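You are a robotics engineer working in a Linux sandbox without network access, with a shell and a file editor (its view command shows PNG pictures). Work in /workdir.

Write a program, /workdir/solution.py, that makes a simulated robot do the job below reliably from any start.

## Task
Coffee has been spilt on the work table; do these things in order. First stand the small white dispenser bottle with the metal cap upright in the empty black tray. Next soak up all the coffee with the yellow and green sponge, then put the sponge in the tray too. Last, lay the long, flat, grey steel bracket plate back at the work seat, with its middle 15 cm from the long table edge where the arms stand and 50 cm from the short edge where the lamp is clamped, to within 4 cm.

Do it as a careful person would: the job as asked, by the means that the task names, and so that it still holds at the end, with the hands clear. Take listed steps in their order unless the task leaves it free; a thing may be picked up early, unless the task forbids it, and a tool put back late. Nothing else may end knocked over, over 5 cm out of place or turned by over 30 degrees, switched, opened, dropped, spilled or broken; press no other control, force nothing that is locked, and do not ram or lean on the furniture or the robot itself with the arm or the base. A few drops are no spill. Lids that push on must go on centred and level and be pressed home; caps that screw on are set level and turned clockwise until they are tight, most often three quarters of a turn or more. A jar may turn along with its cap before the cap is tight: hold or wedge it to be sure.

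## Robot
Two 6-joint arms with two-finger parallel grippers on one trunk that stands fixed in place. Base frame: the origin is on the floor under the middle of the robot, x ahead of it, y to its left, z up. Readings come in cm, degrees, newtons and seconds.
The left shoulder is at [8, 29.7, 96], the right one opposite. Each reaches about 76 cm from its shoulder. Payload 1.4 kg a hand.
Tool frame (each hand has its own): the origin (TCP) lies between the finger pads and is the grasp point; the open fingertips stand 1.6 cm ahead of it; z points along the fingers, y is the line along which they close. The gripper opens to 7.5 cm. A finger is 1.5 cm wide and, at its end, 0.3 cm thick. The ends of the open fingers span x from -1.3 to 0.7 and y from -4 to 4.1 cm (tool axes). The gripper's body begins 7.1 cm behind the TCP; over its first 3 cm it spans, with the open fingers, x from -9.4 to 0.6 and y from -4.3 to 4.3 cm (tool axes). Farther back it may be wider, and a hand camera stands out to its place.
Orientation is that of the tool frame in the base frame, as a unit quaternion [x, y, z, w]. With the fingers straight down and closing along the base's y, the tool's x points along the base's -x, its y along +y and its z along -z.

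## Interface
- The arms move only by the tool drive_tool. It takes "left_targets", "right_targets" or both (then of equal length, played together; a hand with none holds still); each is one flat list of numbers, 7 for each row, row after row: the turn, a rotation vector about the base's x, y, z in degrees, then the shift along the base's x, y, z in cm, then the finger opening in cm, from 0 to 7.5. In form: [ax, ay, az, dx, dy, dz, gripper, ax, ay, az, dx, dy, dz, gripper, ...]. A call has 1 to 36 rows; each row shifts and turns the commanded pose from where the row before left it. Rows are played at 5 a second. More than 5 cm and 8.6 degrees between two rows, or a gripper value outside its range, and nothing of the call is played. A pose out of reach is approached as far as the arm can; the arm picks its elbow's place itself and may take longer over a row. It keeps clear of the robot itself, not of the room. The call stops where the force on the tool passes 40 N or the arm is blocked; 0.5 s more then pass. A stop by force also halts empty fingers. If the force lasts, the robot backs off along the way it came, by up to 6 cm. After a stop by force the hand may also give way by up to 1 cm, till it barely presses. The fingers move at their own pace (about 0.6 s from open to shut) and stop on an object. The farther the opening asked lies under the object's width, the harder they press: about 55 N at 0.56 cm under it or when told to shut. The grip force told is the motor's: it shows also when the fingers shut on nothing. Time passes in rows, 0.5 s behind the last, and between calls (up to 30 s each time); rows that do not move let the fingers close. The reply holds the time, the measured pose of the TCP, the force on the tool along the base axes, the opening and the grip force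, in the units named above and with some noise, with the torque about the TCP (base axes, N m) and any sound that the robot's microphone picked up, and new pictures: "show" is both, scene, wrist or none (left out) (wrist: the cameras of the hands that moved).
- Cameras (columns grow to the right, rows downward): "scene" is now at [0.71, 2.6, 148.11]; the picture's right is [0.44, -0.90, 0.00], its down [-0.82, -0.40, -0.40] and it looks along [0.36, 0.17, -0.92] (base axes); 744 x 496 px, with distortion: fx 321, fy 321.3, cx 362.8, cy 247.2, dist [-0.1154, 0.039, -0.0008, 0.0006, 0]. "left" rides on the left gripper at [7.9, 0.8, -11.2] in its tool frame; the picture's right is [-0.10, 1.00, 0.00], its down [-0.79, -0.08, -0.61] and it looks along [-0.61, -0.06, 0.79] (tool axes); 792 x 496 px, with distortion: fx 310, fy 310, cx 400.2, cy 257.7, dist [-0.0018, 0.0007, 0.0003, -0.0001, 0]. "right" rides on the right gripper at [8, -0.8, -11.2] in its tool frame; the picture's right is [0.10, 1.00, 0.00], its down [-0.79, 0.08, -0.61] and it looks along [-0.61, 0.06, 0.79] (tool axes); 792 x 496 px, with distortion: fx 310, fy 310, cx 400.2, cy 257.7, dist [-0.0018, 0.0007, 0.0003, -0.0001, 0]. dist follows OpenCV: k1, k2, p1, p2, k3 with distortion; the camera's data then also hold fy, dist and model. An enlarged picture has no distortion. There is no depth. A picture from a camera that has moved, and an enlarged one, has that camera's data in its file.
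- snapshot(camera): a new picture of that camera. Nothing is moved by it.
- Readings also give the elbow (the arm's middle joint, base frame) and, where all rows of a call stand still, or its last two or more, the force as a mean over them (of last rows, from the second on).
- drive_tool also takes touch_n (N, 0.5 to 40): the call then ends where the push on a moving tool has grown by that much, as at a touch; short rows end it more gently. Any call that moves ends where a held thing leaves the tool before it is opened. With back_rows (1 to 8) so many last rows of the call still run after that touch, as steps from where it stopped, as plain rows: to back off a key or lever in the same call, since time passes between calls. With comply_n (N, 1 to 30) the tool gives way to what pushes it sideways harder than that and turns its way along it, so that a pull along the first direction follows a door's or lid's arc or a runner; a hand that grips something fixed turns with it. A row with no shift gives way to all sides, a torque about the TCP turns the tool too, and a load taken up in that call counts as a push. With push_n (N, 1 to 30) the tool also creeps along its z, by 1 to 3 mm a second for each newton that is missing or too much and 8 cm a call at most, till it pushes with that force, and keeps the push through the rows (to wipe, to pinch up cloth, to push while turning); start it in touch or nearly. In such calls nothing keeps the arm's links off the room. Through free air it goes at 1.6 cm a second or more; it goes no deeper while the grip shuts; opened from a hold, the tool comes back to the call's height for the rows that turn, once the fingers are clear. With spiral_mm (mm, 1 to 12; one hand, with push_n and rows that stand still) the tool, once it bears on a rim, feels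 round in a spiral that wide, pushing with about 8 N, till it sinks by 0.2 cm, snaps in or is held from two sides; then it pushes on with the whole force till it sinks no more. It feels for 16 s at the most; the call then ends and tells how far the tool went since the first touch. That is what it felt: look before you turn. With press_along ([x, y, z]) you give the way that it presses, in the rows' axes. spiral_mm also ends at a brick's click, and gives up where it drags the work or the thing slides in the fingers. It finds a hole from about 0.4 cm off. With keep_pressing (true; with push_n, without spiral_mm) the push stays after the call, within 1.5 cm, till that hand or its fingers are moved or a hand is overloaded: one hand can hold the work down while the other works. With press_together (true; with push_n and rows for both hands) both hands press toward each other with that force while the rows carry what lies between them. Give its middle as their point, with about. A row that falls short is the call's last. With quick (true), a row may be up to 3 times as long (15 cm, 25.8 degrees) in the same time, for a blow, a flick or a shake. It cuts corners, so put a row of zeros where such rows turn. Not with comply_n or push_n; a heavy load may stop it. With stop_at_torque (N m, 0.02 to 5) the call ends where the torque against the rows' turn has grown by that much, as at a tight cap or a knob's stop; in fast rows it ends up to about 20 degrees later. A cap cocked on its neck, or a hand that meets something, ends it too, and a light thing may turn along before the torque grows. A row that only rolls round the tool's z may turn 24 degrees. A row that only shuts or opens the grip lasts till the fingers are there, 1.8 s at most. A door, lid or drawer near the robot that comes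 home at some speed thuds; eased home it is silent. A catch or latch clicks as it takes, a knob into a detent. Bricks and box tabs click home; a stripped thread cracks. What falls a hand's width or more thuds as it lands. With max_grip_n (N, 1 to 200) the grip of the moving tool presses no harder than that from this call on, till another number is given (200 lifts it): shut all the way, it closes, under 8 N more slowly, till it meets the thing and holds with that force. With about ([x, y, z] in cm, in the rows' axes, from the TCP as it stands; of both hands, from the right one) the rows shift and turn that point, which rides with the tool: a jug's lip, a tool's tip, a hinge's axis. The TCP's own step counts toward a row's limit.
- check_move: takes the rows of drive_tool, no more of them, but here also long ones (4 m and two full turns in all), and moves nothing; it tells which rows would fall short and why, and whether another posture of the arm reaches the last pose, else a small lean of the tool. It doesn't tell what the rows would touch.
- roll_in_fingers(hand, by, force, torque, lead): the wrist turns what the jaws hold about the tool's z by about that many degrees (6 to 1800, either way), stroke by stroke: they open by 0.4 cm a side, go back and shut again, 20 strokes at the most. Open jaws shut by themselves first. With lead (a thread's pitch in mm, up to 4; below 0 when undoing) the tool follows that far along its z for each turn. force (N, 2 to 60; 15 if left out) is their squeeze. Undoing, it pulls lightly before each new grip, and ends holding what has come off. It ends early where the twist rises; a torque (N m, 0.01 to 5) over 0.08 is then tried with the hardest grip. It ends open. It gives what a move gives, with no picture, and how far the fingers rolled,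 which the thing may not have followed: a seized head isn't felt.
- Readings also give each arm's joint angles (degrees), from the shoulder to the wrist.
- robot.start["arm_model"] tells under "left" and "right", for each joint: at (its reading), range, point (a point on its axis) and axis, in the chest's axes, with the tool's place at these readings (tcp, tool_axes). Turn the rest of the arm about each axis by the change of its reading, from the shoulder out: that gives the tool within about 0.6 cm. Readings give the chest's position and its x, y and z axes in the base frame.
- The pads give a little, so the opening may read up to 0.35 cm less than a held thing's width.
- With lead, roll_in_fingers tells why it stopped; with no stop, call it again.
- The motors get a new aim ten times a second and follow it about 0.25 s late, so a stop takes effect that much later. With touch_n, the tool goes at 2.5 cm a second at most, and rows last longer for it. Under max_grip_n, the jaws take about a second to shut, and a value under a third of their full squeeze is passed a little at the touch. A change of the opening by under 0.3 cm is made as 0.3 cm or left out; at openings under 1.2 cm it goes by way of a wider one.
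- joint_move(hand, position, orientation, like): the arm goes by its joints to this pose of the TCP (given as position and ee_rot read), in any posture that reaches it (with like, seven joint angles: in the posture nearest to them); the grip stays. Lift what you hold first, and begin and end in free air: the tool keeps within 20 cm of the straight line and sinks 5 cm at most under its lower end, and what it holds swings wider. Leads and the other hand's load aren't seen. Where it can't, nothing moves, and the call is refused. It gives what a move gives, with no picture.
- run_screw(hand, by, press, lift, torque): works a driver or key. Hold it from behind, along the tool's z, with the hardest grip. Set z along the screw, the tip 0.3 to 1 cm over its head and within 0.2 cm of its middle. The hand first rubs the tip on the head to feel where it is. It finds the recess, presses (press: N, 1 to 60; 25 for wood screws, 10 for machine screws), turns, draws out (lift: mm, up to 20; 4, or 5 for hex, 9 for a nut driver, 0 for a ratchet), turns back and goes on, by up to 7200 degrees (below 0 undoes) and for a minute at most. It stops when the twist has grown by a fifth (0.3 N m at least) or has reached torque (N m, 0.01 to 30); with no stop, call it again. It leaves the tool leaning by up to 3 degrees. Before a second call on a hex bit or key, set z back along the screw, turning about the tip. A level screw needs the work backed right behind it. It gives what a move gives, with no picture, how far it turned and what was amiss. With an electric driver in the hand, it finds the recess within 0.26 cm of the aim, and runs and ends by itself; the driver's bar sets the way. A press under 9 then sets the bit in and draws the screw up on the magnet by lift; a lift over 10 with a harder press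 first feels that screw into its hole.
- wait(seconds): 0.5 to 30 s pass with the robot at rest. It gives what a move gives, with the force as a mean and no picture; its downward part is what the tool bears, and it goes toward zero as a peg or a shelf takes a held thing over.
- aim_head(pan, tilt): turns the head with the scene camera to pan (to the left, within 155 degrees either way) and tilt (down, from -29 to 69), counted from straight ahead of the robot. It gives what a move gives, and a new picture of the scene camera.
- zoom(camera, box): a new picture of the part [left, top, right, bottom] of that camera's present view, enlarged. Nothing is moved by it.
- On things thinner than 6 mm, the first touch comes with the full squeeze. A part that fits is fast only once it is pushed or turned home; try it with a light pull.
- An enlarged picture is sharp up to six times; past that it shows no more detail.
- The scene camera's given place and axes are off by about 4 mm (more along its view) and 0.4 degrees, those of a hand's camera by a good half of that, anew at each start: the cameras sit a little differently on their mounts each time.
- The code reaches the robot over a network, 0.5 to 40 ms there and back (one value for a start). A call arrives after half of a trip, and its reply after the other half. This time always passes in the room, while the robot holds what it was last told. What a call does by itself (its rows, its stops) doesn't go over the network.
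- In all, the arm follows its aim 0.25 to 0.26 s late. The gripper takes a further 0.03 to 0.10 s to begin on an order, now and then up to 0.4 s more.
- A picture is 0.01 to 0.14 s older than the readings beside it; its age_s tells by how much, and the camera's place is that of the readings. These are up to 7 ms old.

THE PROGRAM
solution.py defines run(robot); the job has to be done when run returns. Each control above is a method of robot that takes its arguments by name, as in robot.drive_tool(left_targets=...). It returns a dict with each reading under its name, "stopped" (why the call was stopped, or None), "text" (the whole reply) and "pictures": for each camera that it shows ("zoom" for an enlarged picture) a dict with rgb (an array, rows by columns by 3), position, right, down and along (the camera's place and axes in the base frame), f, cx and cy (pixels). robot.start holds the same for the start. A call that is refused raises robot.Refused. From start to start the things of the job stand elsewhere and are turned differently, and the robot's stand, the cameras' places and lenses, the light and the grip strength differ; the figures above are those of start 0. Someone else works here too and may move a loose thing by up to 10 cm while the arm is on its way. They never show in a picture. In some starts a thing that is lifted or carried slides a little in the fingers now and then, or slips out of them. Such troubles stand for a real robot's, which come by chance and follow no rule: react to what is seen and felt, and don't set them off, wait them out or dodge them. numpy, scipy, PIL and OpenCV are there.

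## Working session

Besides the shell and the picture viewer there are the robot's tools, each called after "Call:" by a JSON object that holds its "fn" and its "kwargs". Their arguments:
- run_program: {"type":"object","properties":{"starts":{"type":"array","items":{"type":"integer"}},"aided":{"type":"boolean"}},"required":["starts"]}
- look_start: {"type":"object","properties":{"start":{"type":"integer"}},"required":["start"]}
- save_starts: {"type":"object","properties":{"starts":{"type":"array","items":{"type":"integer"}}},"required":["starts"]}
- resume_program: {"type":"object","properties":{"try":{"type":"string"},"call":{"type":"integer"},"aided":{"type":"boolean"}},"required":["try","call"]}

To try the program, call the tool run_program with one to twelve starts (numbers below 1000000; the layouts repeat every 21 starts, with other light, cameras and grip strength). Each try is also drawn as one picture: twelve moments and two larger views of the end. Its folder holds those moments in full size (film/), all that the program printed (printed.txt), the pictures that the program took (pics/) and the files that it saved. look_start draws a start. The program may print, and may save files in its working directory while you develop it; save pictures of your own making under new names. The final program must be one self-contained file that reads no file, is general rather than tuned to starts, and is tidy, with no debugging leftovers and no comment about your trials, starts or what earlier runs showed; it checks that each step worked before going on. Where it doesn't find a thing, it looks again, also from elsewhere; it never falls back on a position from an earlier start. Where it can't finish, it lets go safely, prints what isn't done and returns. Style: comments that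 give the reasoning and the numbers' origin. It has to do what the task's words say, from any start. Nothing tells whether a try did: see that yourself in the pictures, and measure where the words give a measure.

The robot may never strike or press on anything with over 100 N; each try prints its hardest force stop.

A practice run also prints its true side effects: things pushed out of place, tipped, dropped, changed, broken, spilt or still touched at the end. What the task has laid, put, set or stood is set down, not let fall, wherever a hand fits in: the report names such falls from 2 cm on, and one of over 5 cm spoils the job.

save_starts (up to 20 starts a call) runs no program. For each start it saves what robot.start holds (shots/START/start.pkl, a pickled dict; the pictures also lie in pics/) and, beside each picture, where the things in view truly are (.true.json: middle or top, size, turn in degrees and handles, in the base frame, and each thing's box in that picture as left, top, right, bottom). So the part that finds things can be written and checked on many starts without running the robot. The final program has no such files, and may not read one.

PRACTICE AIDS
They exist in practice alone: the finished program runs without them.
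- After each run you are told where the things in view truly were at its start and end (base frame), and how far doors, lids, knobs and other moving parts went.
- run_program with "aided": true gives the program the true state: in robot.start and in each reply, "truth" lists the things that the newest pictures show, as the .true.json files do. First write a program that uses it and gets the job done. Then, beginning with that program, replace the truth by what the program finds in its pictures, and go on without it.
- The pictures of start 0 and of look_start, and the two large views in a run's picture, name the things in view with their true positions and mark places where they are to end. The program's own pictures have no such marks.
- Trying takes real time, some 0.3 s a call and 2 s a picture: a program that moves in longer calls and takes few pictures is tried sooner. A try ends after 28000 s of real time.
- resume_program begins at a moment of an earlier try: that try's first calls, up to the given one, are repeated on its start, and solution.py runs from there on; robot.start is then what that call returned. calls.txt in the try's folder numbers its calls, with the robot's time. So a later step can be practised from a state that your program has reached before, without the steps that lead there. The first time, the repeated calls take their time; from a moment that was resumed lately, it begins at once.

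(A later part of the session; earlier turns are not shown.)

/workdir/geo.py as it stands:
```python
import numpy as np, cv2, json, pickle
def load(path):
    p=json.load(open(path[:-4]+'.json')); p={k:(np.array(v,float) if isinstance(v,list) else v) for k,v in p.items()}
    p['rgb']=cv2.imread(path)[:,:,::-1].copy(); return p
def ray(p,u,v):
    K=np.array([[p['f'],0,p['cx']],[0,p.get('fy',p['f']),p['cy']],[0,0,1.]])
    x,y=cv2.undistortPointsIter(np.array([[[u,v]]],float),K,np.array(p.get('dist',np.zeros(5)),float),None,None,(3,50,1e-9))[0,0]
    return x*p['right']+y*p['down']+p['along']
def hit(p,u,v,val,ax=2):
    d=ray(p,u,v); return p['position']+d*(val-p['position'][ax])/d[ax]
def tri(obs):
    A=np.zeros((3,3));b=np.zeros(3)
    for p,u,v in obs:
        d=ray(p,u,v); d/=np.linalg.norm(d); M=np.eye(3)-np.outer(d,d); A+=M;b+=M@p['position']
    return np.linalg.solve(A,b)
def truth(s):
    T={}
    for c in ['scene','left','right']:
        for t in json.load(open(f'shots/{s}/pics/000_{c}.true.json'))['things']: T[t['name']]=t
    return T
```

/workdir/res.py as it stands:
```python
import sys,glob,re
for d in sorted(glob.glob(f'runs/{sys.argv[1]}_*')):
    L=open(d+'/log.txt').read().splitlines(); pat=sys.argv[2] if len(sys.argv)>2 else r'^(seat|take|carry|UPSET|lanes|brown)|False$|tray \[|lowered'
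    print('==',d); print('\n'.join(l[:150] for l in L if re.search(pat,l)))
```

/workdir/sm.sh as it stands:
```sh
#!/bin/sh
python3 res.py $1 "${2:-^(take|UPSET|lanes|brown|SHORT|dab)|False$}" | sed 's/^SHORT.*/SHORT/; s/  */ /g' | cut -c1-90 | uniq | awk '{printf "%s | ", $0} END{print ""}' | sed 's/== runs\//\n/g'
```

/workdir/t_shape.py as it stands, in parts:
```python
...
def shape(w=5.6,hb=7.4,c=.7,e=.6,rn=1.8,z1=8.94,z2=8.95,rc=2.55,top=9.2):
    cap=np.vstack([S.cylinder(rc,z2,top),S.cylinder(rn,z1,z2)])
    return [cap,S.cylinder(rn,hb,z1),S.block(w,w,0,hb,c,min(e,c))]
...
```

Call:
{"fn": "run_program", "kwargs": {"starts": [212,214,216,218,221,223,224,225,226,227,229,230]}}

```text
start 212: the program ran to its end; ended at 389 s after 365 calls; force stops 0; side effects: none; picture: runs/027_start212/film.png
truly, at the start (base frame, cm): alcohol dispenser middle [55.2, -21.6, 79.6], turned -63.0 degrees; parts tray top [52.6, -1.6, 75.4], turned 180.0 degrees; sponge middle [51.4, 20.8, 76.6]; steel bracket middle [34.1, -16.6, 75.1], turned 104.0 degrees; stained table front top [30.0, 12.0, 75.0], turned -90.0 degrees; lamp switch middle [47.5, -28.6, 78.2], turned to 12.0 degrees (shut -12.0, open 12.0); pliers middle [34.9, 42.8, 75.8], turned -178.0 degrees; black parts tray middle [52.6, -1.6, 76.1], turned 180.0 degrees; keyboard flat lead middle [36.7, 54.6, 77.7], turned to -0.1 degrees (shut -25.0, open 150.0); keyboard flat lead end middle [42.0, 56.4, 78.3], turned to -0.0 degrees (shut -25.0, open 150.0)
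truly, at the end (base frame, cm): alcohol dispenser middle [59.2, -2.1, 80.0], turned 6.0 degrees; parts tray top [52.6, -1.6, 75.4], turned 180.0 degrees; sponge middle [49.1, -1.0, 77.0]; steel bracket middle [33.9, 15.5, 75.1], turned 132.0 degrees; stained table front top [30.0, 12.0, 75.0], turned -90.0 degrees; keyboard flat lead middle [36.7, 54.6, 77.7], turned to -0.1 degrees (shut -25.0, open 150.0); keyboard flat lead end middle [42.0, 56.4, 78.3], turned to -0.0 degrees (shut -25.0, open 150.0); big flat screwdriver middle [36.3, 71.0, 77.0], turned 65.0 degrees; laptop top case middle [37.1, 69.0, 75.6], turned -90.0 degrees; new laptop keyboard middle [40.2, 69.3, 75.6], turned -90.0 degrees; silicone repair mat middle [45.7, 68.3, 75.4], turned -90.0 degrees; pliers middle [34.9, 42.8, 75.8], turned -178.0 degrees; steel pry tool middle [50.4, 65.6, 75.4], turned -92.0 degrees; black plastic strip middle [52.2, 71.8, 75.7], turned -106.0 degrees; plastic chip middle [54.5, 66.6, 75.3], turned -82.0 degrees; tweezers arm middle [57.0, 60.4, 76.1], turned to -0.0 degrees (shut 0.0, open 3.0)
truly, parts that move: lamp switch turns from -12 (shut) to 12 (open) degrees: 12 at the start, 12 to 12 on the way, 12 at the end; keyboard flat lead turns from -25 (shut) to 150 (open) degrees: -0.1 at the start, -0.1 to -0.1 on the way, -0.1 at the end; keyboard flat lead end turns from -25 (shut) to 150 (open) degrees: -0 at the start, -0 to -0 on the way, -0 at the end; tweezers arm turns from 0 (shut) to 3 (open) degrees: -0 at the start, -0 to -0 on the way, -0 at the end
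The job is done.

start 214: the program ran to its end; ended at 417 s after 394 calls; force stops 0; side effects: none; picture: runs/027_start214/film.png
truly, at the start (base frame, cm): alcohol dispenser middle [54.6, -15.0, 79.6], turned -48.0 degrees; parts tray top [52.8, 4.5, 75.4], turned 85.0 degrees; sponge middle [41.6, 28.2, 76.6]; steel bracket middle [33.8, -9.2, 75.1], turned 15.0 degrees; stained table front top [35.0, 12.0, 75.0], turned -90.0 degrees; pliers middle [39.9, 42.8, 75.8], turned -178.0 degrees; black parts tray middle [52.8, 4.5, 76.1], turned 85.0 degrees; lamp switch middle [52.5, -28.6, 78.2], turned to 12.0 degrees (shut -12.0, open 12.0); keyboard flat lead middle [41.7, 54.6, 77.7], turned to -0.1 degrees (shut -25.0, open 150.0); keyboard flat lead end middle [47.0, 56.4, 78.3], turned to -0.0 degrees (shut -25.0, open 150.0); insulating tape middle [71.7, 17.0, 75.9], turned -90.0 degrees
truly, at the end (base frame, cm): alcohol dispenser middle [52.9, -1.9, 80.0], turned -4.0 degrees; parts tray top [52.8, 4.5, 75.4], turned 85.0 degrees; sponge middle [53.7, 9.6, 77.0]; steel bracket middle [38.8, 15.4, 75.1], turned -2.0 degrees; stained table front top [35.0, 12.0, 75.0], turned -90.0 degrees; keyboard flat lead middle [41.7, 54.6, 77.7], turned to -0.1 degrees (shut -25.0, open 150.0); big flat screwdriver middle [41.3, 71.0, 77.0], turned 65.0 degrees; keyboard flat lead end middle [47.0, 56.4, 78.3], turned to -0.0 degrees (shut -25.0, open 150.0); laptop top case middle [42.1, 69.0, 75.6], turned -90.0 degrees; new laptop keyboard middle [45.2, 69.3, 75.6], turned -90.0 degrees; pliers middle [39.9, 42.8, 75.8], turned -178.0 degrees; silicone repair mat middle [50.7, 68.3, 75.4], turned -90.0 degrees; steel pry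 tool middle [55.4, 65.6, 75.4], turned -92.0 degrees; black plastic strip middle [57.2, 71.8, 75.7], turned -106.0 degrees; plastic chip middle [59.5, 66.6, 75.3], turned -82.0 degrees; tweezers arm middle [62.0, 60.4, 76.1], turned to -0.0 degrees (shut 0.0, open 3.0)
truly, parts that move: lamp switch turns from -12 (shut) to 12 (open) degrees: 12 at the start, 12 to 12 on the way, 12 at the end; keyboard flat lead turns from -25 (shut) to 150 (open) degrees: -0.1 at the start, -0.1 to -0.1 on the way, -0.1 at the end; keyboard flat lead end turns from -25 (shut) to 150 (open) degrees: -0 at the start, -0 to -0 on the way, -0 at the end; tweezers arm turns from 0 (shut) to 3 (open) degrees: -0 at the start, -0 to -0 on the way, -0 at the end
Beginning the step again: the bottle is no longer where it was
Beginning the step again: the left hand has lost its hold
The job is done.

start 216: the program ran to its end; ended at 345 s after 347 calls; force stops 0; side effects: none; picture: runs/027_start216/film.png
truly, at the start (base frame, cm): alcohol dispenser middle [40.4, -23.2, 79.6], turned -179.0 degrees; parts tray top [58.2, -8.3, 75.4], turned 88.0 degrees; sponge middle [60.4, 19.9, 76.6]; steel bracket middle [36.6, -11.4, 75.1], turned -145.0 degrees; stained table front top [30.0, 7.0, 75.0], turned -90.0 degrees; lamp switch middle [47.5, -33.6, 78.2], turned to 12.0 degrees (shut -12.0, open 12.0); black parts tray middle [58.2, -8.3, 76.1], turned 88.0 degrees; pliers middle [34.9, 37.8, 75.8], turned -178.0 degrees
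truly, at the end (base frame, cm): alcohol dispenser middle [56.3, -14.7, 80.0], turned 177.0 degrees; parts tray top [58.0, -8.2, 75.4], turned 88.0 degrees; sponge middle [58.4, -4.0, 77.0]; steel bracket middle [34.0, 10.6, 75.1], turned -144.0 degrees; stained table front top [30.0, 7.0, 75.0], turned -90.0 degrees; big flat screwdriver middle [36.3, 66.0, 77.0], turned 65.0 degrees; laptop top case middle [37.1, 64.0, 75.6], turned -90.0 degrees; new laptop keyboard middle [40.2, 64.3, 75.6], turned -90.0 degrees; keyboard flat lead middle [36.7, 49.6, 77.7], turned to -0.1 degrees (shut -25.0, open 150.0); keyboard flat lead end middle [42.0, 51.4, 78.3], turned to -0.0 degrees (shut -25.0, open 150.0); silicone repair mat middle [45.7, 63.3, 75.4], turned -90.0 degrees; steel pry tool middle [50.4, 60.6, 75.4], turned -92.0 degrees; black plastic strip middle [52.2, 66.8, 75.7], turned -106.0 degrees; pliers middle [34.9, 37.8, 75.8], turned -178.0 degrees; tweezers arm middle [57.0, 55.4, 76.1], turned to -0.0 degrees (shut 0.0, open 3.0); steel tweezers middle [57.0, 54.9, 75.6], turned -94.0 degrees
truly, parts that move: lamp switch turns from -12 (shut) to 12 (open) degrees: 12 at the start, 12 to 12 on the way, 12 at the end; keyboard flat lead end turns from -25 (shut) to 150 (open) degrees: -0 at the start, -0 to -0 on the way, -0 at the end; tweezers arm turns from 0 (shut) to 3 (open) degrees: -0 at the start, -0 to -0 on the way, -0 at the end; keyboard flat lead turns from -25 (shut) to 150 (open) degrees: -0.1 at the start, -0.1 to -0.1 on the way, -0.1 at the end; kitchen scale tare button slides from 0 (shut) to 2 (open) mm: -0 at the start, -0 to -0 on the way, -0 at the end
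The job is done.

start 218: the program ran to its end; ended at 370 s after 360 calls; force stops 0; side effects: none; picture: runs/027_start218/film.png
truly, at the start (base frame, cm): alcohol dispenser middle [55.7, -11.8, 79.6], turned 86.0 degrees; parts tray top [50.4, 10.8, 75.4], turned 103.0 degrees; sponge middle [41.2, 32.9, 76.6]; steel bracket middle [28.8, -14.4, 75.1], turned -31.0 degrees; stained table front top [30.0, 12.0, 75.0], turned -90.0 degrees; lamp switch middle [47.5, -28.6, 78.2], turned to 12.0 degrees (shut -12.0, open 12.0); pliers middle [34.9, 42.8, 75.8], turned -178.0 degrees; black parts tray middle [50.4, 10.8, 76.1], turned 103.0 degrees; keyboard flat lead middle [36.7, 54.6, 77.7], turned to -0.1 degrees (shut -25.0, open 150.0); keyboard flat lead end middle [42.0, 56.4, 78.3], turned to -0.0 degrees (shut -25.0, open 150.0); insulating tape middle [70.0, 23.6, 75.9], turned -90.0 degrees
truly, at the end (base frame, cm): alcohol dispenser middle [47.6, 3.7, 80.0], turned 103.0 degrees; parts tray top [50.4, 10.8, 75.4], turned 103.0 degrees; sponge middle [49.1, 15.4, 77.0]; steel bracket middle [34.4, 14.7, 75.1], turned 19.0 degrees; stained table front top [30.0, 12.0, 75.0], turned -90.0 degrees; keyboard flat lead middle [36.7, 54.6, 77.7], turned to -0.1 degrees (shut -25.0, open 150.0); keyboard flat lead end middle [42.0, 56.4, 78.3], turned to -0.0 degrees (shut -25.0, open 150.0); big flat screwdriver middle [36.3, 71.0, 77.0], turned 65.0 degrees; laptop top case middle [37.1, 69.0, 75.6], turned -90.0 degrees; new laptop keyboard middle [40.2, 69.3, 75.6], turned -90.0 degrees; silicone repair mat middle [45.7, 68.3, 75.4], turned -90.0 degrees; steel pry tool middle [50.4, 65.6, 75.4], turned -92.0 degrees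; pliers middle [34.9, 42.8, 75.8], turned -178.0 degrees; black plastic strip middle [52.2, 71.8, 75.7], turned -106.0 degrees; plastic chip middle [54.5, 66.6, 75.3], turned -82.0 degrees; tweezers arm middle [57.0, 60.4, 76.1], turned to -0.0 degrees (shut 0.0, open 3.0)
truly, parts that move: lamp switch turns from -12 (shut) to 12 (open) degrees: 12 at the start, 12 to 12 on the way, 12 at the end; keyboard flat lead turns from -25 (shut) to 150 (open) degrees: -0.1 at the start, -0.1 to -0.1 on the way, -0.1 at the end; keyboard flat lead end turns from -25 (shut) to 150 (open) degrees: -0 at the start, -0 to -0 on the way, -0 at the end; tweezers arm turns from 0 (shut) to 3 (open) degrees: -0 at the start, -0 to -0 on the way, -0 at the end
The job is done.

start 221: the program ran to its end; ended at 362 s after 357 calls; force stops 0; side effects: none; picture: runs/027_start221/film.png
truly, at the start (base frame, cm): alcohol dispenser middle [62.9, -16.0, 79.6], turned -73.0 degrees; parts tray top [57.8, 12.1, 75.4], turned 76.0 degrees; sponge middle [62.0, 34.2, 76.6]; steel bracket middle [47.6, -7.9, 75.1], turned -74.0 degrees; stained table front top [35.0, 12.0, 75.0], turned -90.0 degrees; lamp switch middle [52.5, -28.6, 78.2], turned to 12.0 degrees (shut -12.0, open 12.0); black parts tray middle [57.8, 12.1, 76.1], turned 76.0 degrees; pliers middle [39.9, 42.8, 75.8], turned -178.0 degrees; keyboard flat lead middle [41.7, 54.6, 77.7], turned to -0.1 degrees (shut -25.0, open 150.0); keyboard flat lead end middle [47.0, 56.4, 78.3], turned to -0.0 degrees (shut -25.0, open 150.0); insulating tape middle [75.0, 23.7, 75.9], turned -90.0 degrees
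truly, at the end (base frame, cm): alcohol dispenser middle [53.3, 5.4, 80.0], turned -58.0 degrees; parts tray top [57.8, 12.1, 75.4], turned 76.0 degrees; sponge middle [59.1, 17.6, 77.0]; steel bracket middle [38.4, 15.2, 75.1], turned -59.0 degrees; stained table front top [35.0, 12.0, 75.0], turned -90.0 degrees; keyboard flat lead middle [41.7, 54.6, 77.7], turned to -0.1 degrees (shut -25.0, open 150.0); big flat screwdriver middle [41.3, 71.0, 77.0], turned 65.0 degrees; keyboard flat lead end middle [47.0, 56.4, 78.3], turned to -0.0 degrees (shut -25.0, open 150.0); laptop top case middle [42.1, 69.0, 75.6], turned -90.0 degrees; new laptop keyboard middle [45.2, 69.3, 75.6], turned -90.0 degrees; pliers middle [39.9, 42.8, 75.8], turned -178.0 degrees; silicone repair mat middle [50.7, 68.3, 75.4], turned -90.0 degrees; steel pry tool middle [55.4, 65.6, 75.4], turned -92.0 degrees; black plastic strip middle [57.2, 71.8, 75.7], turned -106.0 degrees; plastic chip middle [59.5, 66.6, 75.3], turned -82.0 degrees; tweezers arm middle [62.0, 60.4, 76.1], turned to -0.0 degrees (shut 0.0, open 3.0)
truly, parts that move: lamp switch turns from -12 (shut) to 12 (open) degrees: 12 at the start, 12 to 12 on the way, 12 at the end; keyboard flat lead turns from -25 (shut) to 150 (open) degrees: -0.1 at the start, -0.1 to -0.1 on the way, -0.1 at the end; keyboard flat lead end turns from -25 (shut) to 150 (open) degrees: -0 at the start, -0 to -0 on the way, -0 at the end; tweezers arm turns from 0 (shut) to 3 (open) degrees: -0 at the start, -0 to -0 on the way, -0 at the end
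The job is done.

start 223: the program ran to its end; ended at 336 s after 327 calls; force stops 0; side effects: none; picture: runs/027_start223/film.png
truly, at the start (base frame, cm): alcohol dispenser middle [47.5, -6.4, 79.6], turned -119.0 degrees; parts tray top [49.7, 12.6, 75.4], turned 92.0 degrees; sponge middle [57.4, 32.4, 76.6]; steel bracket middle [28.3, -3.2, 75.1], turned 107.0 degrees; stained table front top [30.0, 12.0, 75.0], turned -90.0 degrees; lamp switch middle [47.5, -28.5, 78.2], turned to 12.0 degrees (shut -12.0, open 12.0); black parts tray middle [49.7, 12.6, 76.1], turned 92.0 degrees; pliers middle [34.9, 42.8, 75.8], turned -178.0 degrees; keyboard flat lead middle [36.7, 54.7, 77.7], turned to -0.1 degrees (shut -25.0, open 150.0); keyboard flat lead end middle [42.0, 56.5, 78.3], turned to -0.0 degrees (shut -25.0, open 150.0); insulating tape middle [70.0, 25.7, 75.9], turned -90.0 degrees; torch middle [72.0, 13.7, 77.2], turned -90.0 degrees
truly, at the end (base frame, cm): alcohol dispenser middle [50.3, 6.3, 80.0], turned -174.0 degrees; parts tray top [49.7, 12.6, 75.4], turned 92.0 degrees; sponge middle [49.2, 16.2, 77.0]; steel bracket middle [33.5, 14.3, 75.1], turned -9.0 degrees; stained table front top [30.0, 12.0, 75.0], turned -90.0 degrees; keyboard flat lead middle [36.7, 54.7, 77.7], turned to -0.1 degrees (shut -25.0, open 150.0); keyboard flat lead end middle [42.0, 56.5, 78.3], turned to -0.0 degrees (shut -25.0, open 150.0); big flat screwdriver middle [36.3, 71.0, 77.0], turned 65.0 degrees; laptop top case middle [37.1, 69.0, 75.6], turned -90.0 degrees; new laptop keyboard middle [40.2, 69.3, 75.6], turned -90.0 degrees; silicone repair mat middle [45.7, 68.3, 75.4], turned -90.0 degrees; steel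 pry tool middle [50.4, 65.6, 75.4], turned -92.0 degrees; pliers middle [34.9, 42.8, 75.8], turned -178.0 degrees; black plastic strip middle [52.2, 71.9, 75.7], turned -106.0 degrees; plastic chip middle [54.4, 66.6, 75.3], turned -82.0 degrees; tweezers arm middle [57.0, 60.4, 76.1], turned to -0.0 degrees (shut 0.0, open 3.0)
truly, parts that move: lamp switch turns from -12 (shut) to 12 (open) degrees: 12 at the start, 12 to 12 on the way, 12 at the end; keyboard flat lead turns from -25 (shut) to 150 (open) degrees: -0.1 at the start, -0.1 to -0.1 on the way, -0.1 at the end; keyboard flat lead end turns from -25 (shut) to 150 (open) degrees: -0 at the start, -0 to -0 on the way, -0 at the end; tweezers arm turns from 0 (shut) to 3 (open) degrees: -0 at the start, -0 to -0 on the way, -0 at the end
The job is done.

start 224: the program ran to its end; ended at 381 s after 388 calls; force stops 0; side effects: none; picture: runs/027_start224/film.png
truly, at the start (base frame, cm): alcohol dispenser middle [61.6, -21.3, 79.6], turned -95.0 degrees; parts tray top [61.8, 14.4, 75.4], turned -85.0 degrees; sponge middle [55.1, 38.1, 76.6]; steel bracket middle [29.7, -23.3, 75.1], turned 115.0 degrees; stained table front top [30.0, 12.0, 75.0], turned -90.0 degrees; pliers middle [34.9, 42.8, 75.8], turned -178.0 degrees; black parts tray middle [61.8, 14.4, 76.1], turned -85.0 degrees; lamp switch middle [47.5, -28.6, 78.2], turned to 12.0 degrees (shut -12.0, open 12.0); keyboard flat lead end middle [42.0, 56.4, 78.3], turned to -0.0 degrees (shut -25.0, open 150.0)
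truly, at the end (base frame, cm): alcohol dispenser middle [58.8, 7.3, 80.0], turned -69.0 degrees; parts tray top [61.8, 14.4, 75.4], turned -85.0 degrees; sponge middle [62.5, 19.5, 77.0]; steel bracket middle [34.3, 14.6, 75.1], turned 27.0 degrees; stained table front top [30.0, 12.0, 75.0], turned -90.0 degrees; keyboard flat lead middle [36.7, 54.6, 77.7], turned to -0.1 degrees (shut -25.0, open 150.0); keyboard flat lead end middle [42.0, 56.4, 78.3], turned to -0.0 degrees (shut -25.0, open 150.0); big flat screwdriver middle [36.3, 71.0, 77.0], turned 65.0 degrees; laptop top case middle [37.1, 69.0, 75.6], turned -90.0 degrees; new laptop keyboard middle [40.2, 69.3, 75.6], turned -90.0 degrees; pliers middle [34.9, 42.8, 75.8], turned -178.0 degrees; silicone repair mat middle [45.7, 68.3, 75.4], turned -90.0 degrees; steel pry tool middle [50.4, 65.6, 75.4], turned -92.0 degrees; black plastic strip middle [52.2, 71.8, 75.7], turned -106.0 degrees; plastic chip middle [54.5, 66.6, 75.3], turned -82.0 degrees; tweezers arm middle [57.0, 60.4, 76.1], turned to -0.0 degrees (shut 0.0, open 3.0)
truly, parts that move: lamp switch turns from -12 (shut) to 12 (open) degrees: 12 at the start, 12 to 12 on the way, 12 at the end; keyboard flat lead end turns from -25 (shut) to 150 (open) degrees: -0 at the start, -0 to -0 on the way, -0 at the end; tweezers arm turns from 0 (shut) to 3 (open) degrees: -0 at the start, -0 to -0 on the way, -0 at the end; keyboard flat lead turns from -25 (shut) to 150 (open) degrees: -0.1 at the start, -0.1 to -0.1 on the way, -0.1 at the end
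The job is done.

start 225: the program ran to its end; ended at 436 s after 410 calls; force stops 0; side effects: none; picture: runs/027_start225/film.png
truly, at the start (base frame, cm): alcohol dispenser middle [43.3, -13.1, 79.6], turned 13.0 degrees; parts tray top [50.3, 7.4, 75.4], turned -2.0 degrees; sponge middle [37.1, 36.3, 76.6]; steel bracket middle [26.6, -16.8, 75.1], turned -174.0 degrees; stained table front top [30.0, 17.0, 75.0], turned -90.0 degrees; lamp switch middle [47.5, -23.6, 78.2], turned to 12.0 degrees (shut -12.0, open 12.0); black parts tray middle [50.3, 7.4, 76.1], turned -2.0 degrees; pliers middle [34.9, 47.8, 75.8], turned -178.0 degrees; keyboard flat lead middle [36.7, 59.6, 77.7], turned to -0.1 degrees (shut -25.0, open 150.0)
truly, at the end (base frame, cm): alcohol dispenser middle [54.9, 6.1, 80.0], turned 16.0 degrees; parts tray top [49.8, 7.6, 75.4], turned -3.0 degrees; sponge middle [45.8, 6.9, 77.0]; steel bracket middle [34.3, 20.7, 75.1], turned 169.0 degrees; stained table front top [30.0, 17.0, 75.0], turned -90.0 degrees; keyboard flat lead middle [36.7, 59.6, 77.7], turned to -0.1 degrees (shut -25.0, open 150.0); keyboard flat lead end middle [42.0, 61.4, 78.3], turned to -0.0 degrees (shut -25.0, open 150.0); big flat screwdriver middle [36.3, 76.0, 77.0], turned 65.0 degrees; laptop top case middle [37.1, 74.0, 75.6], turned -90.0 degrees; pliers middle [34.9, 47.8, 75.8], turned -178.0 degrees; new laptop keyboard middle [40.2, 74.3, 75.6], turned -90.0 degrees; steel pry tool middle [50.4, 70.6, 75.4], turned -92.0 degrees; silicone repair mat middle [45.7, 73.3, 75.4], turned -90.0 degrees; tweezers arm middle [57.1, 65.4, 76.1], turned to -0.0 degrees (shut 0.0, open 3.0); steel tweezers middle [57.0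, 64.9, 75.6], turned -94.0 degrees; black plastic strip middle [52.2, 76.8, 75.7], turned -106.0 degrees
truly, parts that move: lamp switch turns from -12 (shut) to 12 (open) degrees: 12 at the start, 12 to 12 on the way, 12 at the end; keyboard flat lead turns from -25 (shut) to 150 (open) degrees: -0.1 at the start, -0.1 to -0.1 on the way, -0.1 at the end; keyboard flat lead end turns from -25 (shut) to 150 (open) degrees: -0 at the start, -0 to -0 on the way, -0 at the end; tweezers arm turns from 0 (shut) to 3 (open) degrees: -0 at the start, -0 to -0 on the way, -0 at the end
Beginning the step again: the bottle is no longer where it was
The job is done.

start 226: the program ran to its end; ended at 416 s after 408 calls; force stops 0; side effects: none; picture: runs/027_start226/film.png
truly, at the start (base frame, cm): alcohol dispenser middle [39.9, -14.1, 79.6], turned 167.0 degrees; parts tray top [53.4, 4.0, 75.4], turned -90.0 degrees; sponge middle [33.8, 30.9, 76.6]; steel bracket middle [29.1, -26.0, 75.1], turned 35.0 degrees; stained table front top [25.0, 12.0, 75.0], turned -90.0 degrees; lamp switch middle [42.5, -28.5, 78.2], turned to 12.0 degrees (shut -12.0, open 12.0); black parts tray middle [53.4, 4.0, 76.1], turned -90.0 degrees; pliers middle [29.9, 42.8, 75.8], turned -178.0 degrees; insulating tape middle [68.4, 17.0, 75.9], turned -90.0 degrees; torch middle [70.4, 5.0, 77.2], turned -90.0 degrees; small screwdriver middle [56.1, 55.5, 76.7], turned 84.0 degrees
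truly, at the end (base frame, cm): alcohol dispenser middle [51.3, -2.5, 80.0], turned -178.0 degrees; parts tray top [53.4, 4.0, 75.4], turned -90.0 degrees; sponge middle [53.7, 8.6, 77.0]; steel bracket middle [29.6, 16.1, 75.1], turned 149.0 degrees; stained table front top [25.0, 12.0, 75.0], turned -90.0 degrees; keyboard flat lead end middle [37.0, 56.5, 78.3], turned to -0.0 degrees (shut -25.0, open 150.0); keyboard flat lead middle [31.7, 54.7, 77.7], turned to -0.1 degrees (shut -25.0, open 150.0); big flat screwdriver middle [31.3, 71.0, 77.0], turned 65.0 degrees; laptop top case middle [32.1, 69.0, 75.6], turned -90.0 degrees; new laptop keyboard middle [35.2, 69.3, 75.6], turned -90.0 degrees; silicone repair mat middle [40.7, 68.3, 75.4], turned -90.0 degrees; steel pry tool middle [45.4, 65.6, 75.4], turned -92.0 degrees; black plastic strip middle [47.2, 71.9, 75.7], turned -106.0 degrees; pliers middle [29.9, 42.8, 75.8], turned -178.0 degrees; tweezers arm middle [52.0, 60.4, 76.1], turned to -0.0 degrees (shut 0.0, open 3.0); steel tweezers middle [52.0, 59.9, 75.6], turned -94.0 degrees
truly, parts that move: lamp switch turns from -12 (shut) to 12 (open) degrees: 12 at the start, 12 to 12 on the way, 12 at the end; tweezers arm turns from 0 (shut) to 3 (open) degrees: -0 at the start, -0 to -0 on the way, -0 at the end; keyboard flat lead end turns from -25 (shut) to 150 (open) degrees: -0 at the start, -0 to -0 on the way, -0 at the end; keyboard flat lead turns from -25 (shut) to 150 (open) degrees: -0.1 at the start, -0.1 to -0.1 on the way, -0.1 at the end
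The job is done.

start 227: the program ran to its end; ended at 358 s after 341 calls; force stops 0; side effects: none; picture: runs/027_start227/film.png
truly, at the start (base frame, cm): alcohol dispenser middle [51.8, -10.1, 79.6], turned -178.0 degrees; parts tray top [52.0, 7.3, 75.4], turned 171.0 degrees; sponge middle [41.1, 32.1, 76.6]; steel bracket middle [27.7, -0.5, 75.1], turned -38.0 degrees; stained table front top [30.0, 17.0, 75.0], turned -90.0 degrees; lamp switch middle [47.5, -23.6, 78.2], turned to 12.0 degrees (shut -12.0, open 12.0); pliers middle [34.9, 47.8, 75.8], turned -178.0 degrees; black parts tray middle [52.0, 7.3, 76.1], turned 171.0 degrees; keyboard flat lead middle [36.7, 59.6, 77.7], turned to -0.1 degrees (shut -25.0, open 150.0); keyboard flat lead end middle [42.0, 61.4, 78.3], turned to -0.0 degrees (shut -25.0, open 150.0)
truly, at the end (base frame, cm): alcohol dispenser middle [57.0, 6.5, 80.0], turned 164.0 degrees; parts tray top [51.9, 7.3, 75.4], turned 171.0 degrees; sponge middle [47.2, 9.1, 77.0]; steel bracket middle [33.3, 19.8, 75.1], turned -42.0 degrees; stained table front top [30.0, 17.0, 75.0], turned -90.0 degrees; keyboard flat lead middle [36.7, 59.6, 77.7], turned to -0.1 degrees (shut -25.0, open 150.0); keyboard flat lead end middle [42.0, 61.4, 78.3], turned to -0.0 degrees (shut -25.0, open 150.0); big flat screwdriver middle [36.3, 76.0, 77.0], turned 65.0 degrees; pliers middle [34.9, 47.8, 75.8], turned -178.0 degrees; laptop top case middle [37.1, 74.0, 75.6], turned -90.0 degrees; new laptop keyboard middle [40.2, 74.3, 75.6], turned -90.0 degrees; steel pry tool middle [50.4, 70.6, 75.4], turned -92.0 degrees; silicone repair mat middle [45.7, 73.3, 75.4], turned -90.0 degrees; tweezers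 arm middle [57.1, 65.4, 76.1], turned to -0.0 degrees (shut 0.0, open 3.0); steel tweezers middle [57.0, 64.9, 75.6], turned -94.0 degrees; plastic chip middle [54.5, 71.6, 75.3], turned -82.0 degrees
truly, parts that move: lamp switch turns from -12 (shut) to 12 (open) degrees: 12 at the start, 12 to 12 on the way, 12 at the end; keyboard flat lead turns from -25 (shut) to 150 (open) degrees: -0.1 at the start, -0.1 to -0.1 on the way, -0.1 at the end; keyboard flat lead end turns from -25 (shut) to 150 (open) degrees: -0 at the start, -0 to -0 on the way, -0 at the end; tweezers arm turns from 0 (shut) to 3 (open) degrees: -0 at the start, -0 to -0 on the way, -0 at the end; kitchen scale tare button slides from 0 (shut) to 2 (open) mm: -0 at the start, -0 to -0 on the way, -0 at the end
The job is done.

start 229: the program ran to its end; ended at 362 s after 356 calls; force stops 0; side effects: none; picture: runs/027_start229/film.png
truly, at the start (base frame, cm): alcohol dispenser middle [52.4, -16.8, 79.6], turned -47.0 degrees; parts tray top [58.7, 1.6, 75.4], turned 93.0 degrees; sponge middle [57.8, 24.9, 76.6]; steel bracket middle [29.7, -17.2, 75.1], turned 21.0 degrees; stained table front top [35.0, 17.0, 75.0], turned -90.0 degrees; lamp switch middle [52.5, -23.6, 78.2], turned to 12.0 degrees (shut -12.0, open 12.0); pliers middle [39.9, 47.8, 75.8], turned -178.0 degrees; black parts tray middle [58.7, 1.6, 76.1], turned 93.0 degrees; keyboard flat lead middle [41.7, 59.6, 77.7], turned to -0.1 degrees (shut -25.0, open 150.0)
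truly, at the end (base frame, cm): alcohol dispenser middle [58.8, -4.6, 80.0], turned -88.0 degrees; parts tray top [58.7, 1.6, 75.4], turned 93.0 degrees; sponge middle [59.5, 6.1, 77.0]; steel bracket middle [38.7, 19.7, 75.1], turned 17.0 degrees; stained table front top [35.0, 17.0, 75.0], turned -90.0 degrees; keyboard flat lead middle [41.7, 59.6, 77.7], turned to -0.1 degrees (shut -25.0, open 150.0); keyboard flat lead end middle [47.0, 61.4, 78.3], turned to -0.0 degrees (shut -25.0, open 150.0); big flat screwdriver middle [41.3, 76.0, 77.0], turned 65.0 degrees; pliers middle [39.9, 47.8, 75.8], turned -178.0 degrees; laptop top case middle [42.1, 74.0, 75.6], turned -90.0 degrees; new laptop keyboard middle [45.2, 74.3, 75.6], turned -90.0 degrees; silicone repair mat middle [50.7, 73.3, 75.4], turned -90.0 degrees; steel pry tool middle [55.4, 70.6, 75.4], turned -92.0 degrees; tweezers arm middle [62.1, 65.4, 76.1], turned to -0.0 degrees (shut 0.0, open 3.0); black plastic strip middle [57.2, 76.8, 75.7], turned -106.0 degrees; steel tweezers middle [62.0, 64.9, 75.6], turned -94.0 degrees
truly, parts that move: lamp switch turns from -12 (shut) to 12 (open) degrees: 12 at the start, 12 to 12 on the way, 12 at the end; keyboard flat lead turns from -25 (shut) to 150 (open) degrees: -0.1 at the start, -0.1 to -0.1 on the way, -0.1 at the end; keyboard flat lead end turns from -25 (shut) to 150 (open) degrees: -0 at the start, -0 to -0 on the way, -0 at the end; tweezers arm turns from 0 (shut) to 3 (open) degrees: -0 at the start, -0 to -0 on the way, -0 at the end
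The job is done.

start 230: the program ran to its end; ended at 435 s after 422 calls; force stops 0; side effects: none; picture: runs/027_start230/film.png
truly, at the start (base frame, cm): alcohol dispenser middle [66.3, -8.3, 79.6], turned -18.0 degrees; parts tray top [61.1, 13.9, 75.4], turned 1.0 degrees; sponge middle [39.7, 33.5, 76.6]; steel bracket middle [35.3, -12.6, 75.1], turned 128.0 degrees; stained table front top [35.0, 17.0, 75.0], turned -90.0 degrees; lamp switch middle [52.5, -23.6, 78.2], turned to 12.0 degrees (shut -12.0, open 12.0); pliers middle [39.9, 47.8, 75.8], turned -178.0 degrees; black parts tray middle [61.1, 13.9, 76.1], turned 1.0 degrees; keyboard flat lead middle [41.7, 59.6, 77.7], turned to -0.1 degrees (shut -25.0, open 150.0)
truly, at the end (base frame, cm): alcohol dispenser middle [65.7, 15.8, 80.0], turned -6.0 degrees; parts tray top [61.1, 13.9, 75.4], turned 1.0 degrees; sponge middle [56.0, 13.9, 77.0]; steel bracket middle [38.1, 20.0, 75.1], turned 132.0 degrees; stained table front top [35.0, 17.0, 75.0], turned -90.0 degrees; keyboard flat lead middle [41.7, 59.6, 77.7], turned to -0.1 degrees (shut -25.0, open 150.0); keyboard flat lead end middle [47.0, 61.4, 78.3], turned to -0.0 degrees (shut -25.0, open 150.0); big flat screwdriver middle [41.3, 76.0, 77.0], turned 65.0 degrees; pliers middle [39.9, 47.8, 75.8], turned -178.0 degrees; laptop top case middle [42.1, 74.0, 75.6], turned -90.0 degrees; new laptop keyboard middle [45.2, 74.3, 75.6], turned -90.0 degrees; silicone repair mat middle [50.7, 73.3, 75.4], turned -90.0 degrees; steel pry tool middle [55.4, 70.6, 75.4], turned -92.0 degrees; tweezers arm middle [62.1, 65.4, 76.1], turned to -0.0 degrees (shut 0.0, open 3.0); black plastic strip middle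 [57.2, 76.8, 75.7], turned -106.0 degrees; steel tweezers middle [62.0, 64.9, 75.6], turned -94.0 degrees
truly, parts that move: lamp switch turns from -12 (shut) to 12 (open) degrees: 12 at the start, 12 to 12 on the way, 12 at the end; keyboard flat lead turns from -25 (shut) to 150 (open) degrees: -0.1 at the start, -0.1 to -0.1 on the way, -0.1 at the end; keyboard flat lead end turns from -25 (shut) to 150 (open) degrees: -0 at the start, -0 to -0 on the way, -0 at the end; tweezers arm turns from 0 (shut) to 3 (open) degrees: -0 at the start, -0 to -0 on the way, -0 at the end; kitchen scale tare button slides from 0 (shut) to 2 (open) mm: -0 at the start, -0 to -0 on the way, -0 at the end
The job is done.
```

```bash
cd /workdir; ./sm.sh 027; python3 film.py 027
```

```text
027_start212 | take bottle right 45 | take sponge left 30 | lanes 26 1.0 -105 | brown 0 [] | take bracket right 20 | 
027_start214 | take bottle right 45 |  sight 0.07 False | UPSET the bottle is no longer where it was | take bottle right 45 | take sponge left 30 | lanes 27 0.981 0 | brown 0 [] | take bracket left 20 | UPSET the left hand has lost its hold | take bracket left 20 | 
027_start216 | take bottle right 40 | take sponge left 40 | lanes 24 1.0 -90 | brown 0 [] | take bracket right 0 | 
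027_start218 | take bottle right 40 | take sponge left 10 | lanes 27 0.978 15 | brown 0 [] | take bracket left 30 | 
027_start221 | take bottle right 45 | take sponge left 45 | lanes 24 1.0 -135 | brown 0 [] | take bracket right 30 | 
027_start223 | take bottle left 40 | take sponge left 30 | lanes 21 0.991 -90 | brown 0 [] | take bracket left 0 | 
027_start224 | take bottle right 55 | take sponge left 35 | lanes 27 1.0 -90 | brown 0 [] | take bracket right 0 | 
027_start225 | take bottle left 40 |  sight 0.05 False | UPSET the bottle is no longer where it was | take bottle right 45 | take sponge left 0 | lanes 26 0.937 -15 | brown 11 [[36.8, 15.9], [36.8, 16.4], [37.0, 16.2], [37.1, 16.2]] | dab [33.5 18.1] -30 [-3.8 3.2] | brown 0 [] | take bracket left 20 | 
027_start226 | take bottle right 35 | take sponge left 20 | lanes 21 0.986 -75 | brown 7 [[22.0, 16.4], [22.2, 16.4], [22.2, 16.7], [22.3, 16.6]] | dab [24.7 14.1] -75 [5. 0.] | brown 0 [] | take bracket right 20 | 
027_start227 | take bottle left 45 | take sponge left 0 | lanes 24 0.998 -15 | brown 0 [] | take bracket left 0 | 
027_start229 | take bottle right 55 | take sponge left 35 | lanes 27 1.0 -90 | brown 0 [] | take bracket left 30 | 
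027_start230 | take bottle left 60 | SHORT | take sponge left 30 | lanes 25 1.0 -120 | brown 0 [] | take sponge left 35 | take bracket right 35 | 
```

View /workdir/v/a.png

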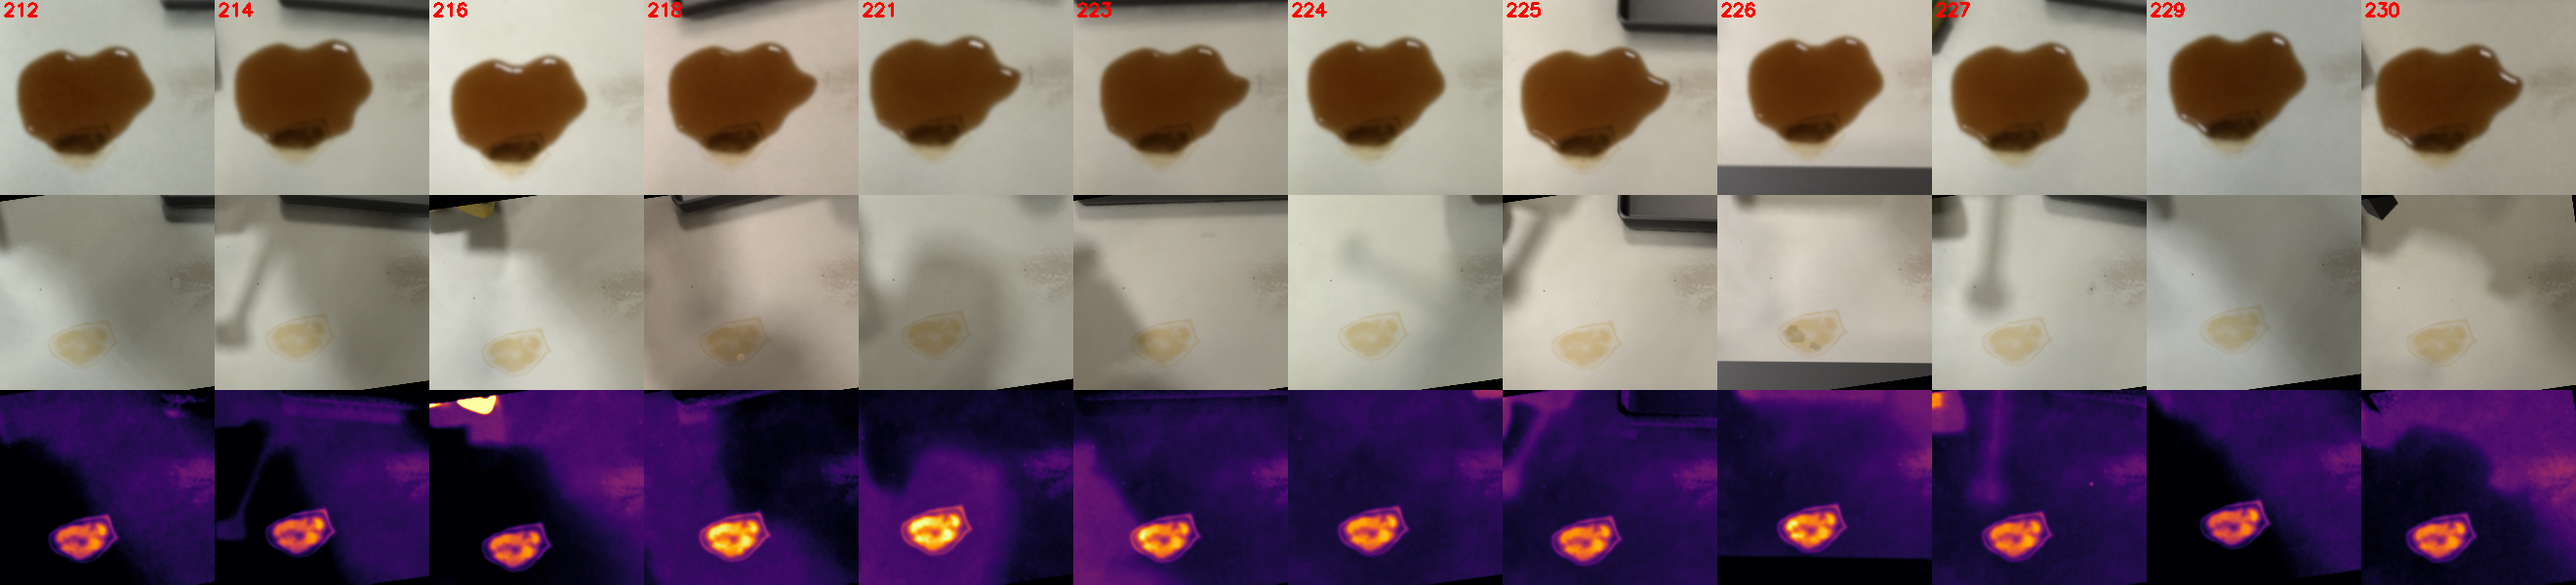

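```bash
cd /workdir && cat film.py; python3 - <<'E'
import cv2,numpy as np
a=cv2.imread('v/a.png'); w=a.shape[1]//12
t=np.hstack([a[200:400,k*w:(k+1)*w] for k in (3,8,9)]); cv2.imwrite('v/b.png',cv2.resize(t,None,fx=2,fy=2,interpolation=cv2.INTER_CUBIC))
E
awk '/take bracket/{f=1} f{print} /UPSET the left/{exit}' runs/027_start214/log.txt | grep -v '^  fit' | tail -22 | cut -c1-130
```

```text
"""before/after top views of the spill for each start of a run (raw + tint)"""
import glob,re,sys,numpy as np,cv2
from geo import *
exec(''.join(open(f'src/{f}.py').read() for f in ('p1_head','p2_vision')))
cols=[]
for d in sorted(glob.glob(f'runs/{sys.argv[1]}_*')):
    s=int(d.split('start')[-1]); c=np.array(truth(s%21)['stained table front']['top'])+[1.5,1,0]
    fs=sorted(glob.glob(d+'/pics/*_zoom.png'),key=lambda f:int(re.findall(r'(\d+)_zoom',f)[0]))
    P=[]
    for f in fs:
        j=json.load(open(f[:-4]+'.json'))
        if j['position'][2]>140: P.append((f,{k:(np.array(v,float) if isinstance(v,list) else v) for k,v in j.items()}))
    mid=[f for f,p in P if p['f']>1300 and np.hypot(*(hit(p,372,250,75)-c)[:2])<4.5]
    # the last one before the final surveys' look at the bracket
    nums=[int(re.findall(r'(\d+)_zoom',f)[0]) for f in mid]; allz={int(re.findall(r'(\d+)_zoom',f)[0]) for f in fs}
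    lone=[f for f,n in zip(mid,nums) if n-1 not in allz and n+1 not in allz and n>60]
    X,Y=np.meshgrid(c[0]+np.arange(10,-10,-0.1),c[1]+np.arange(11,-11,-0.1),indexing='ij'); ims=[]
    for f in (P[0][0],(lone or mid)[-1]):
        p=load(f); uv=project(p,np.dstack([X,Y,np.full(X.shape,75.)])).astype(np.float32)
        ims.append(cv2.remap(cv2.GaussianBlur(p['rgb'],(0,0),1.0)[:,:,::-1],uv[...,0],uv[...,1],1))
    L=logs(ims[1],1.0); t=L[...,2]-L[...,0]; t-=np.median(t[ims[1].sum(-1)>0])
    ims.append(cv2.applyColorMap(np.uint8(np.clip((t+0.05)/0.4,0,1)*255),cv2.COLORMAP_INFERNO))
    cv2.putText(ims[0],str(s),(3,16),0,.6,(0,0,255),2); cols.append(np.vstack(ims))
cv2.imwrite('v/a.png',np.hstack(cols))
    . l 4 [34.  -8.5 77.4] [ 0.7  0.4 -0.5  0.2  0.2 -0. ] 6.2 [-3.7, 5.6, 1.7]
    . l 1 [34.  -9.  77.3] [-0.4 -0.3 -0.1  0.1 -0.3 -0.2] 6.2 [0.6, 0.3, -0.2]
    . l 1 [33.9 -8.8 77.2] [-0.   0.   0.1  0.  -0.1 -0.2] 6.2 [2.0, -2.5, -0.1]
    . l 1 [33.7 -8.5 76.9] [ 0.4  0.4 -0.  -0.2  0.2 -0.5] 6.2 [5.6, -5.2, -2.1]
    . l 1 [33.7 -8.5 77.3] [ 0.3  0.3  0.1 -0.2  0.2 -0.2] 6.2 [2.4, -3.4, -2.5]
    . l 1 [33.8 -8.5 77.4] [ 0.4 -0.   0.1 -0.1  0.2 -0.1] 6.2 [0.2, 0.1, -1.3]
    . l 1 [33.8 -8.6 77.4] [ 0.2  0.1  0.1 -0.   0.1 -0. ] 6.2 [-0.3, 0.3, -1.9]
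  sight -0.07 [-0.3  0.3 -0.2  0.  -0.2  0.1]
  off 1.2 -0.04
    . l 1 [33.9 -8.9 77.5] [-0.4 -0.2 -0.2  0.  -0.2  0.4] 6.2 [4.2, -3.7, -2.0]
    . l 1 [34.1 -8.9 77.4] [-0.8 -0.5  0.   0.2 -0.2  0.7] 6.2 [3.0, -4.0, -1.3]
    . l 1 [34.  -8.8 77.3] [-0.6 -0.3 -0.1  0.1 -0.2  1. ] 6.2 [-1.5, 1.4, -0.3]
    . l 1 [33.9 -8.7 77.1] [-0.2 -0.2  0.   0.  -0.   1.3] 6.2 [-0.3, 0.9, 0.5]
    . l 1 [33.9 -8.7 76.9] [-0.1 -0.1 -0.   0.  -0.   1.5] 6.2 [-0.3, 1.3, 1.1]
    . l 1 [33.8 -8.7 76.7] [ 0.5  0.3 -0.1 -0.   0.   1.6] 6.2 [-5.0, 4.9, 2.6]
    . l 1 [33.8 -8.7 76.6] [ 0.5  0.3 -0.1 -0.   0.   2. ] 6.2 [-0.4, 1.1, 3.4]
    . l 1 [33.8 -8.7 76.6] [ 0.1  0.1  0.  -0.1  0.   2.4] 6.2 [2.3, -2.4, 6.1]
  at [-0.33  0.24 -0.22  0.16 -0.57 -0.19]
    . l 3 [33.9 -8.8 76.6] [-0.6 -0.   0.1  0.  -0.1  2.4] 3.59 [1.2, -1.3, 5.1]
  bias [-0.1 -0.3]
    . l 10 [33.6 -8.2 80.8] [0. 0. 0. 0. 0. 0.] 0.0 [0.7, -1.2, -2.0]
UPSET the left hand has lost its hold
```

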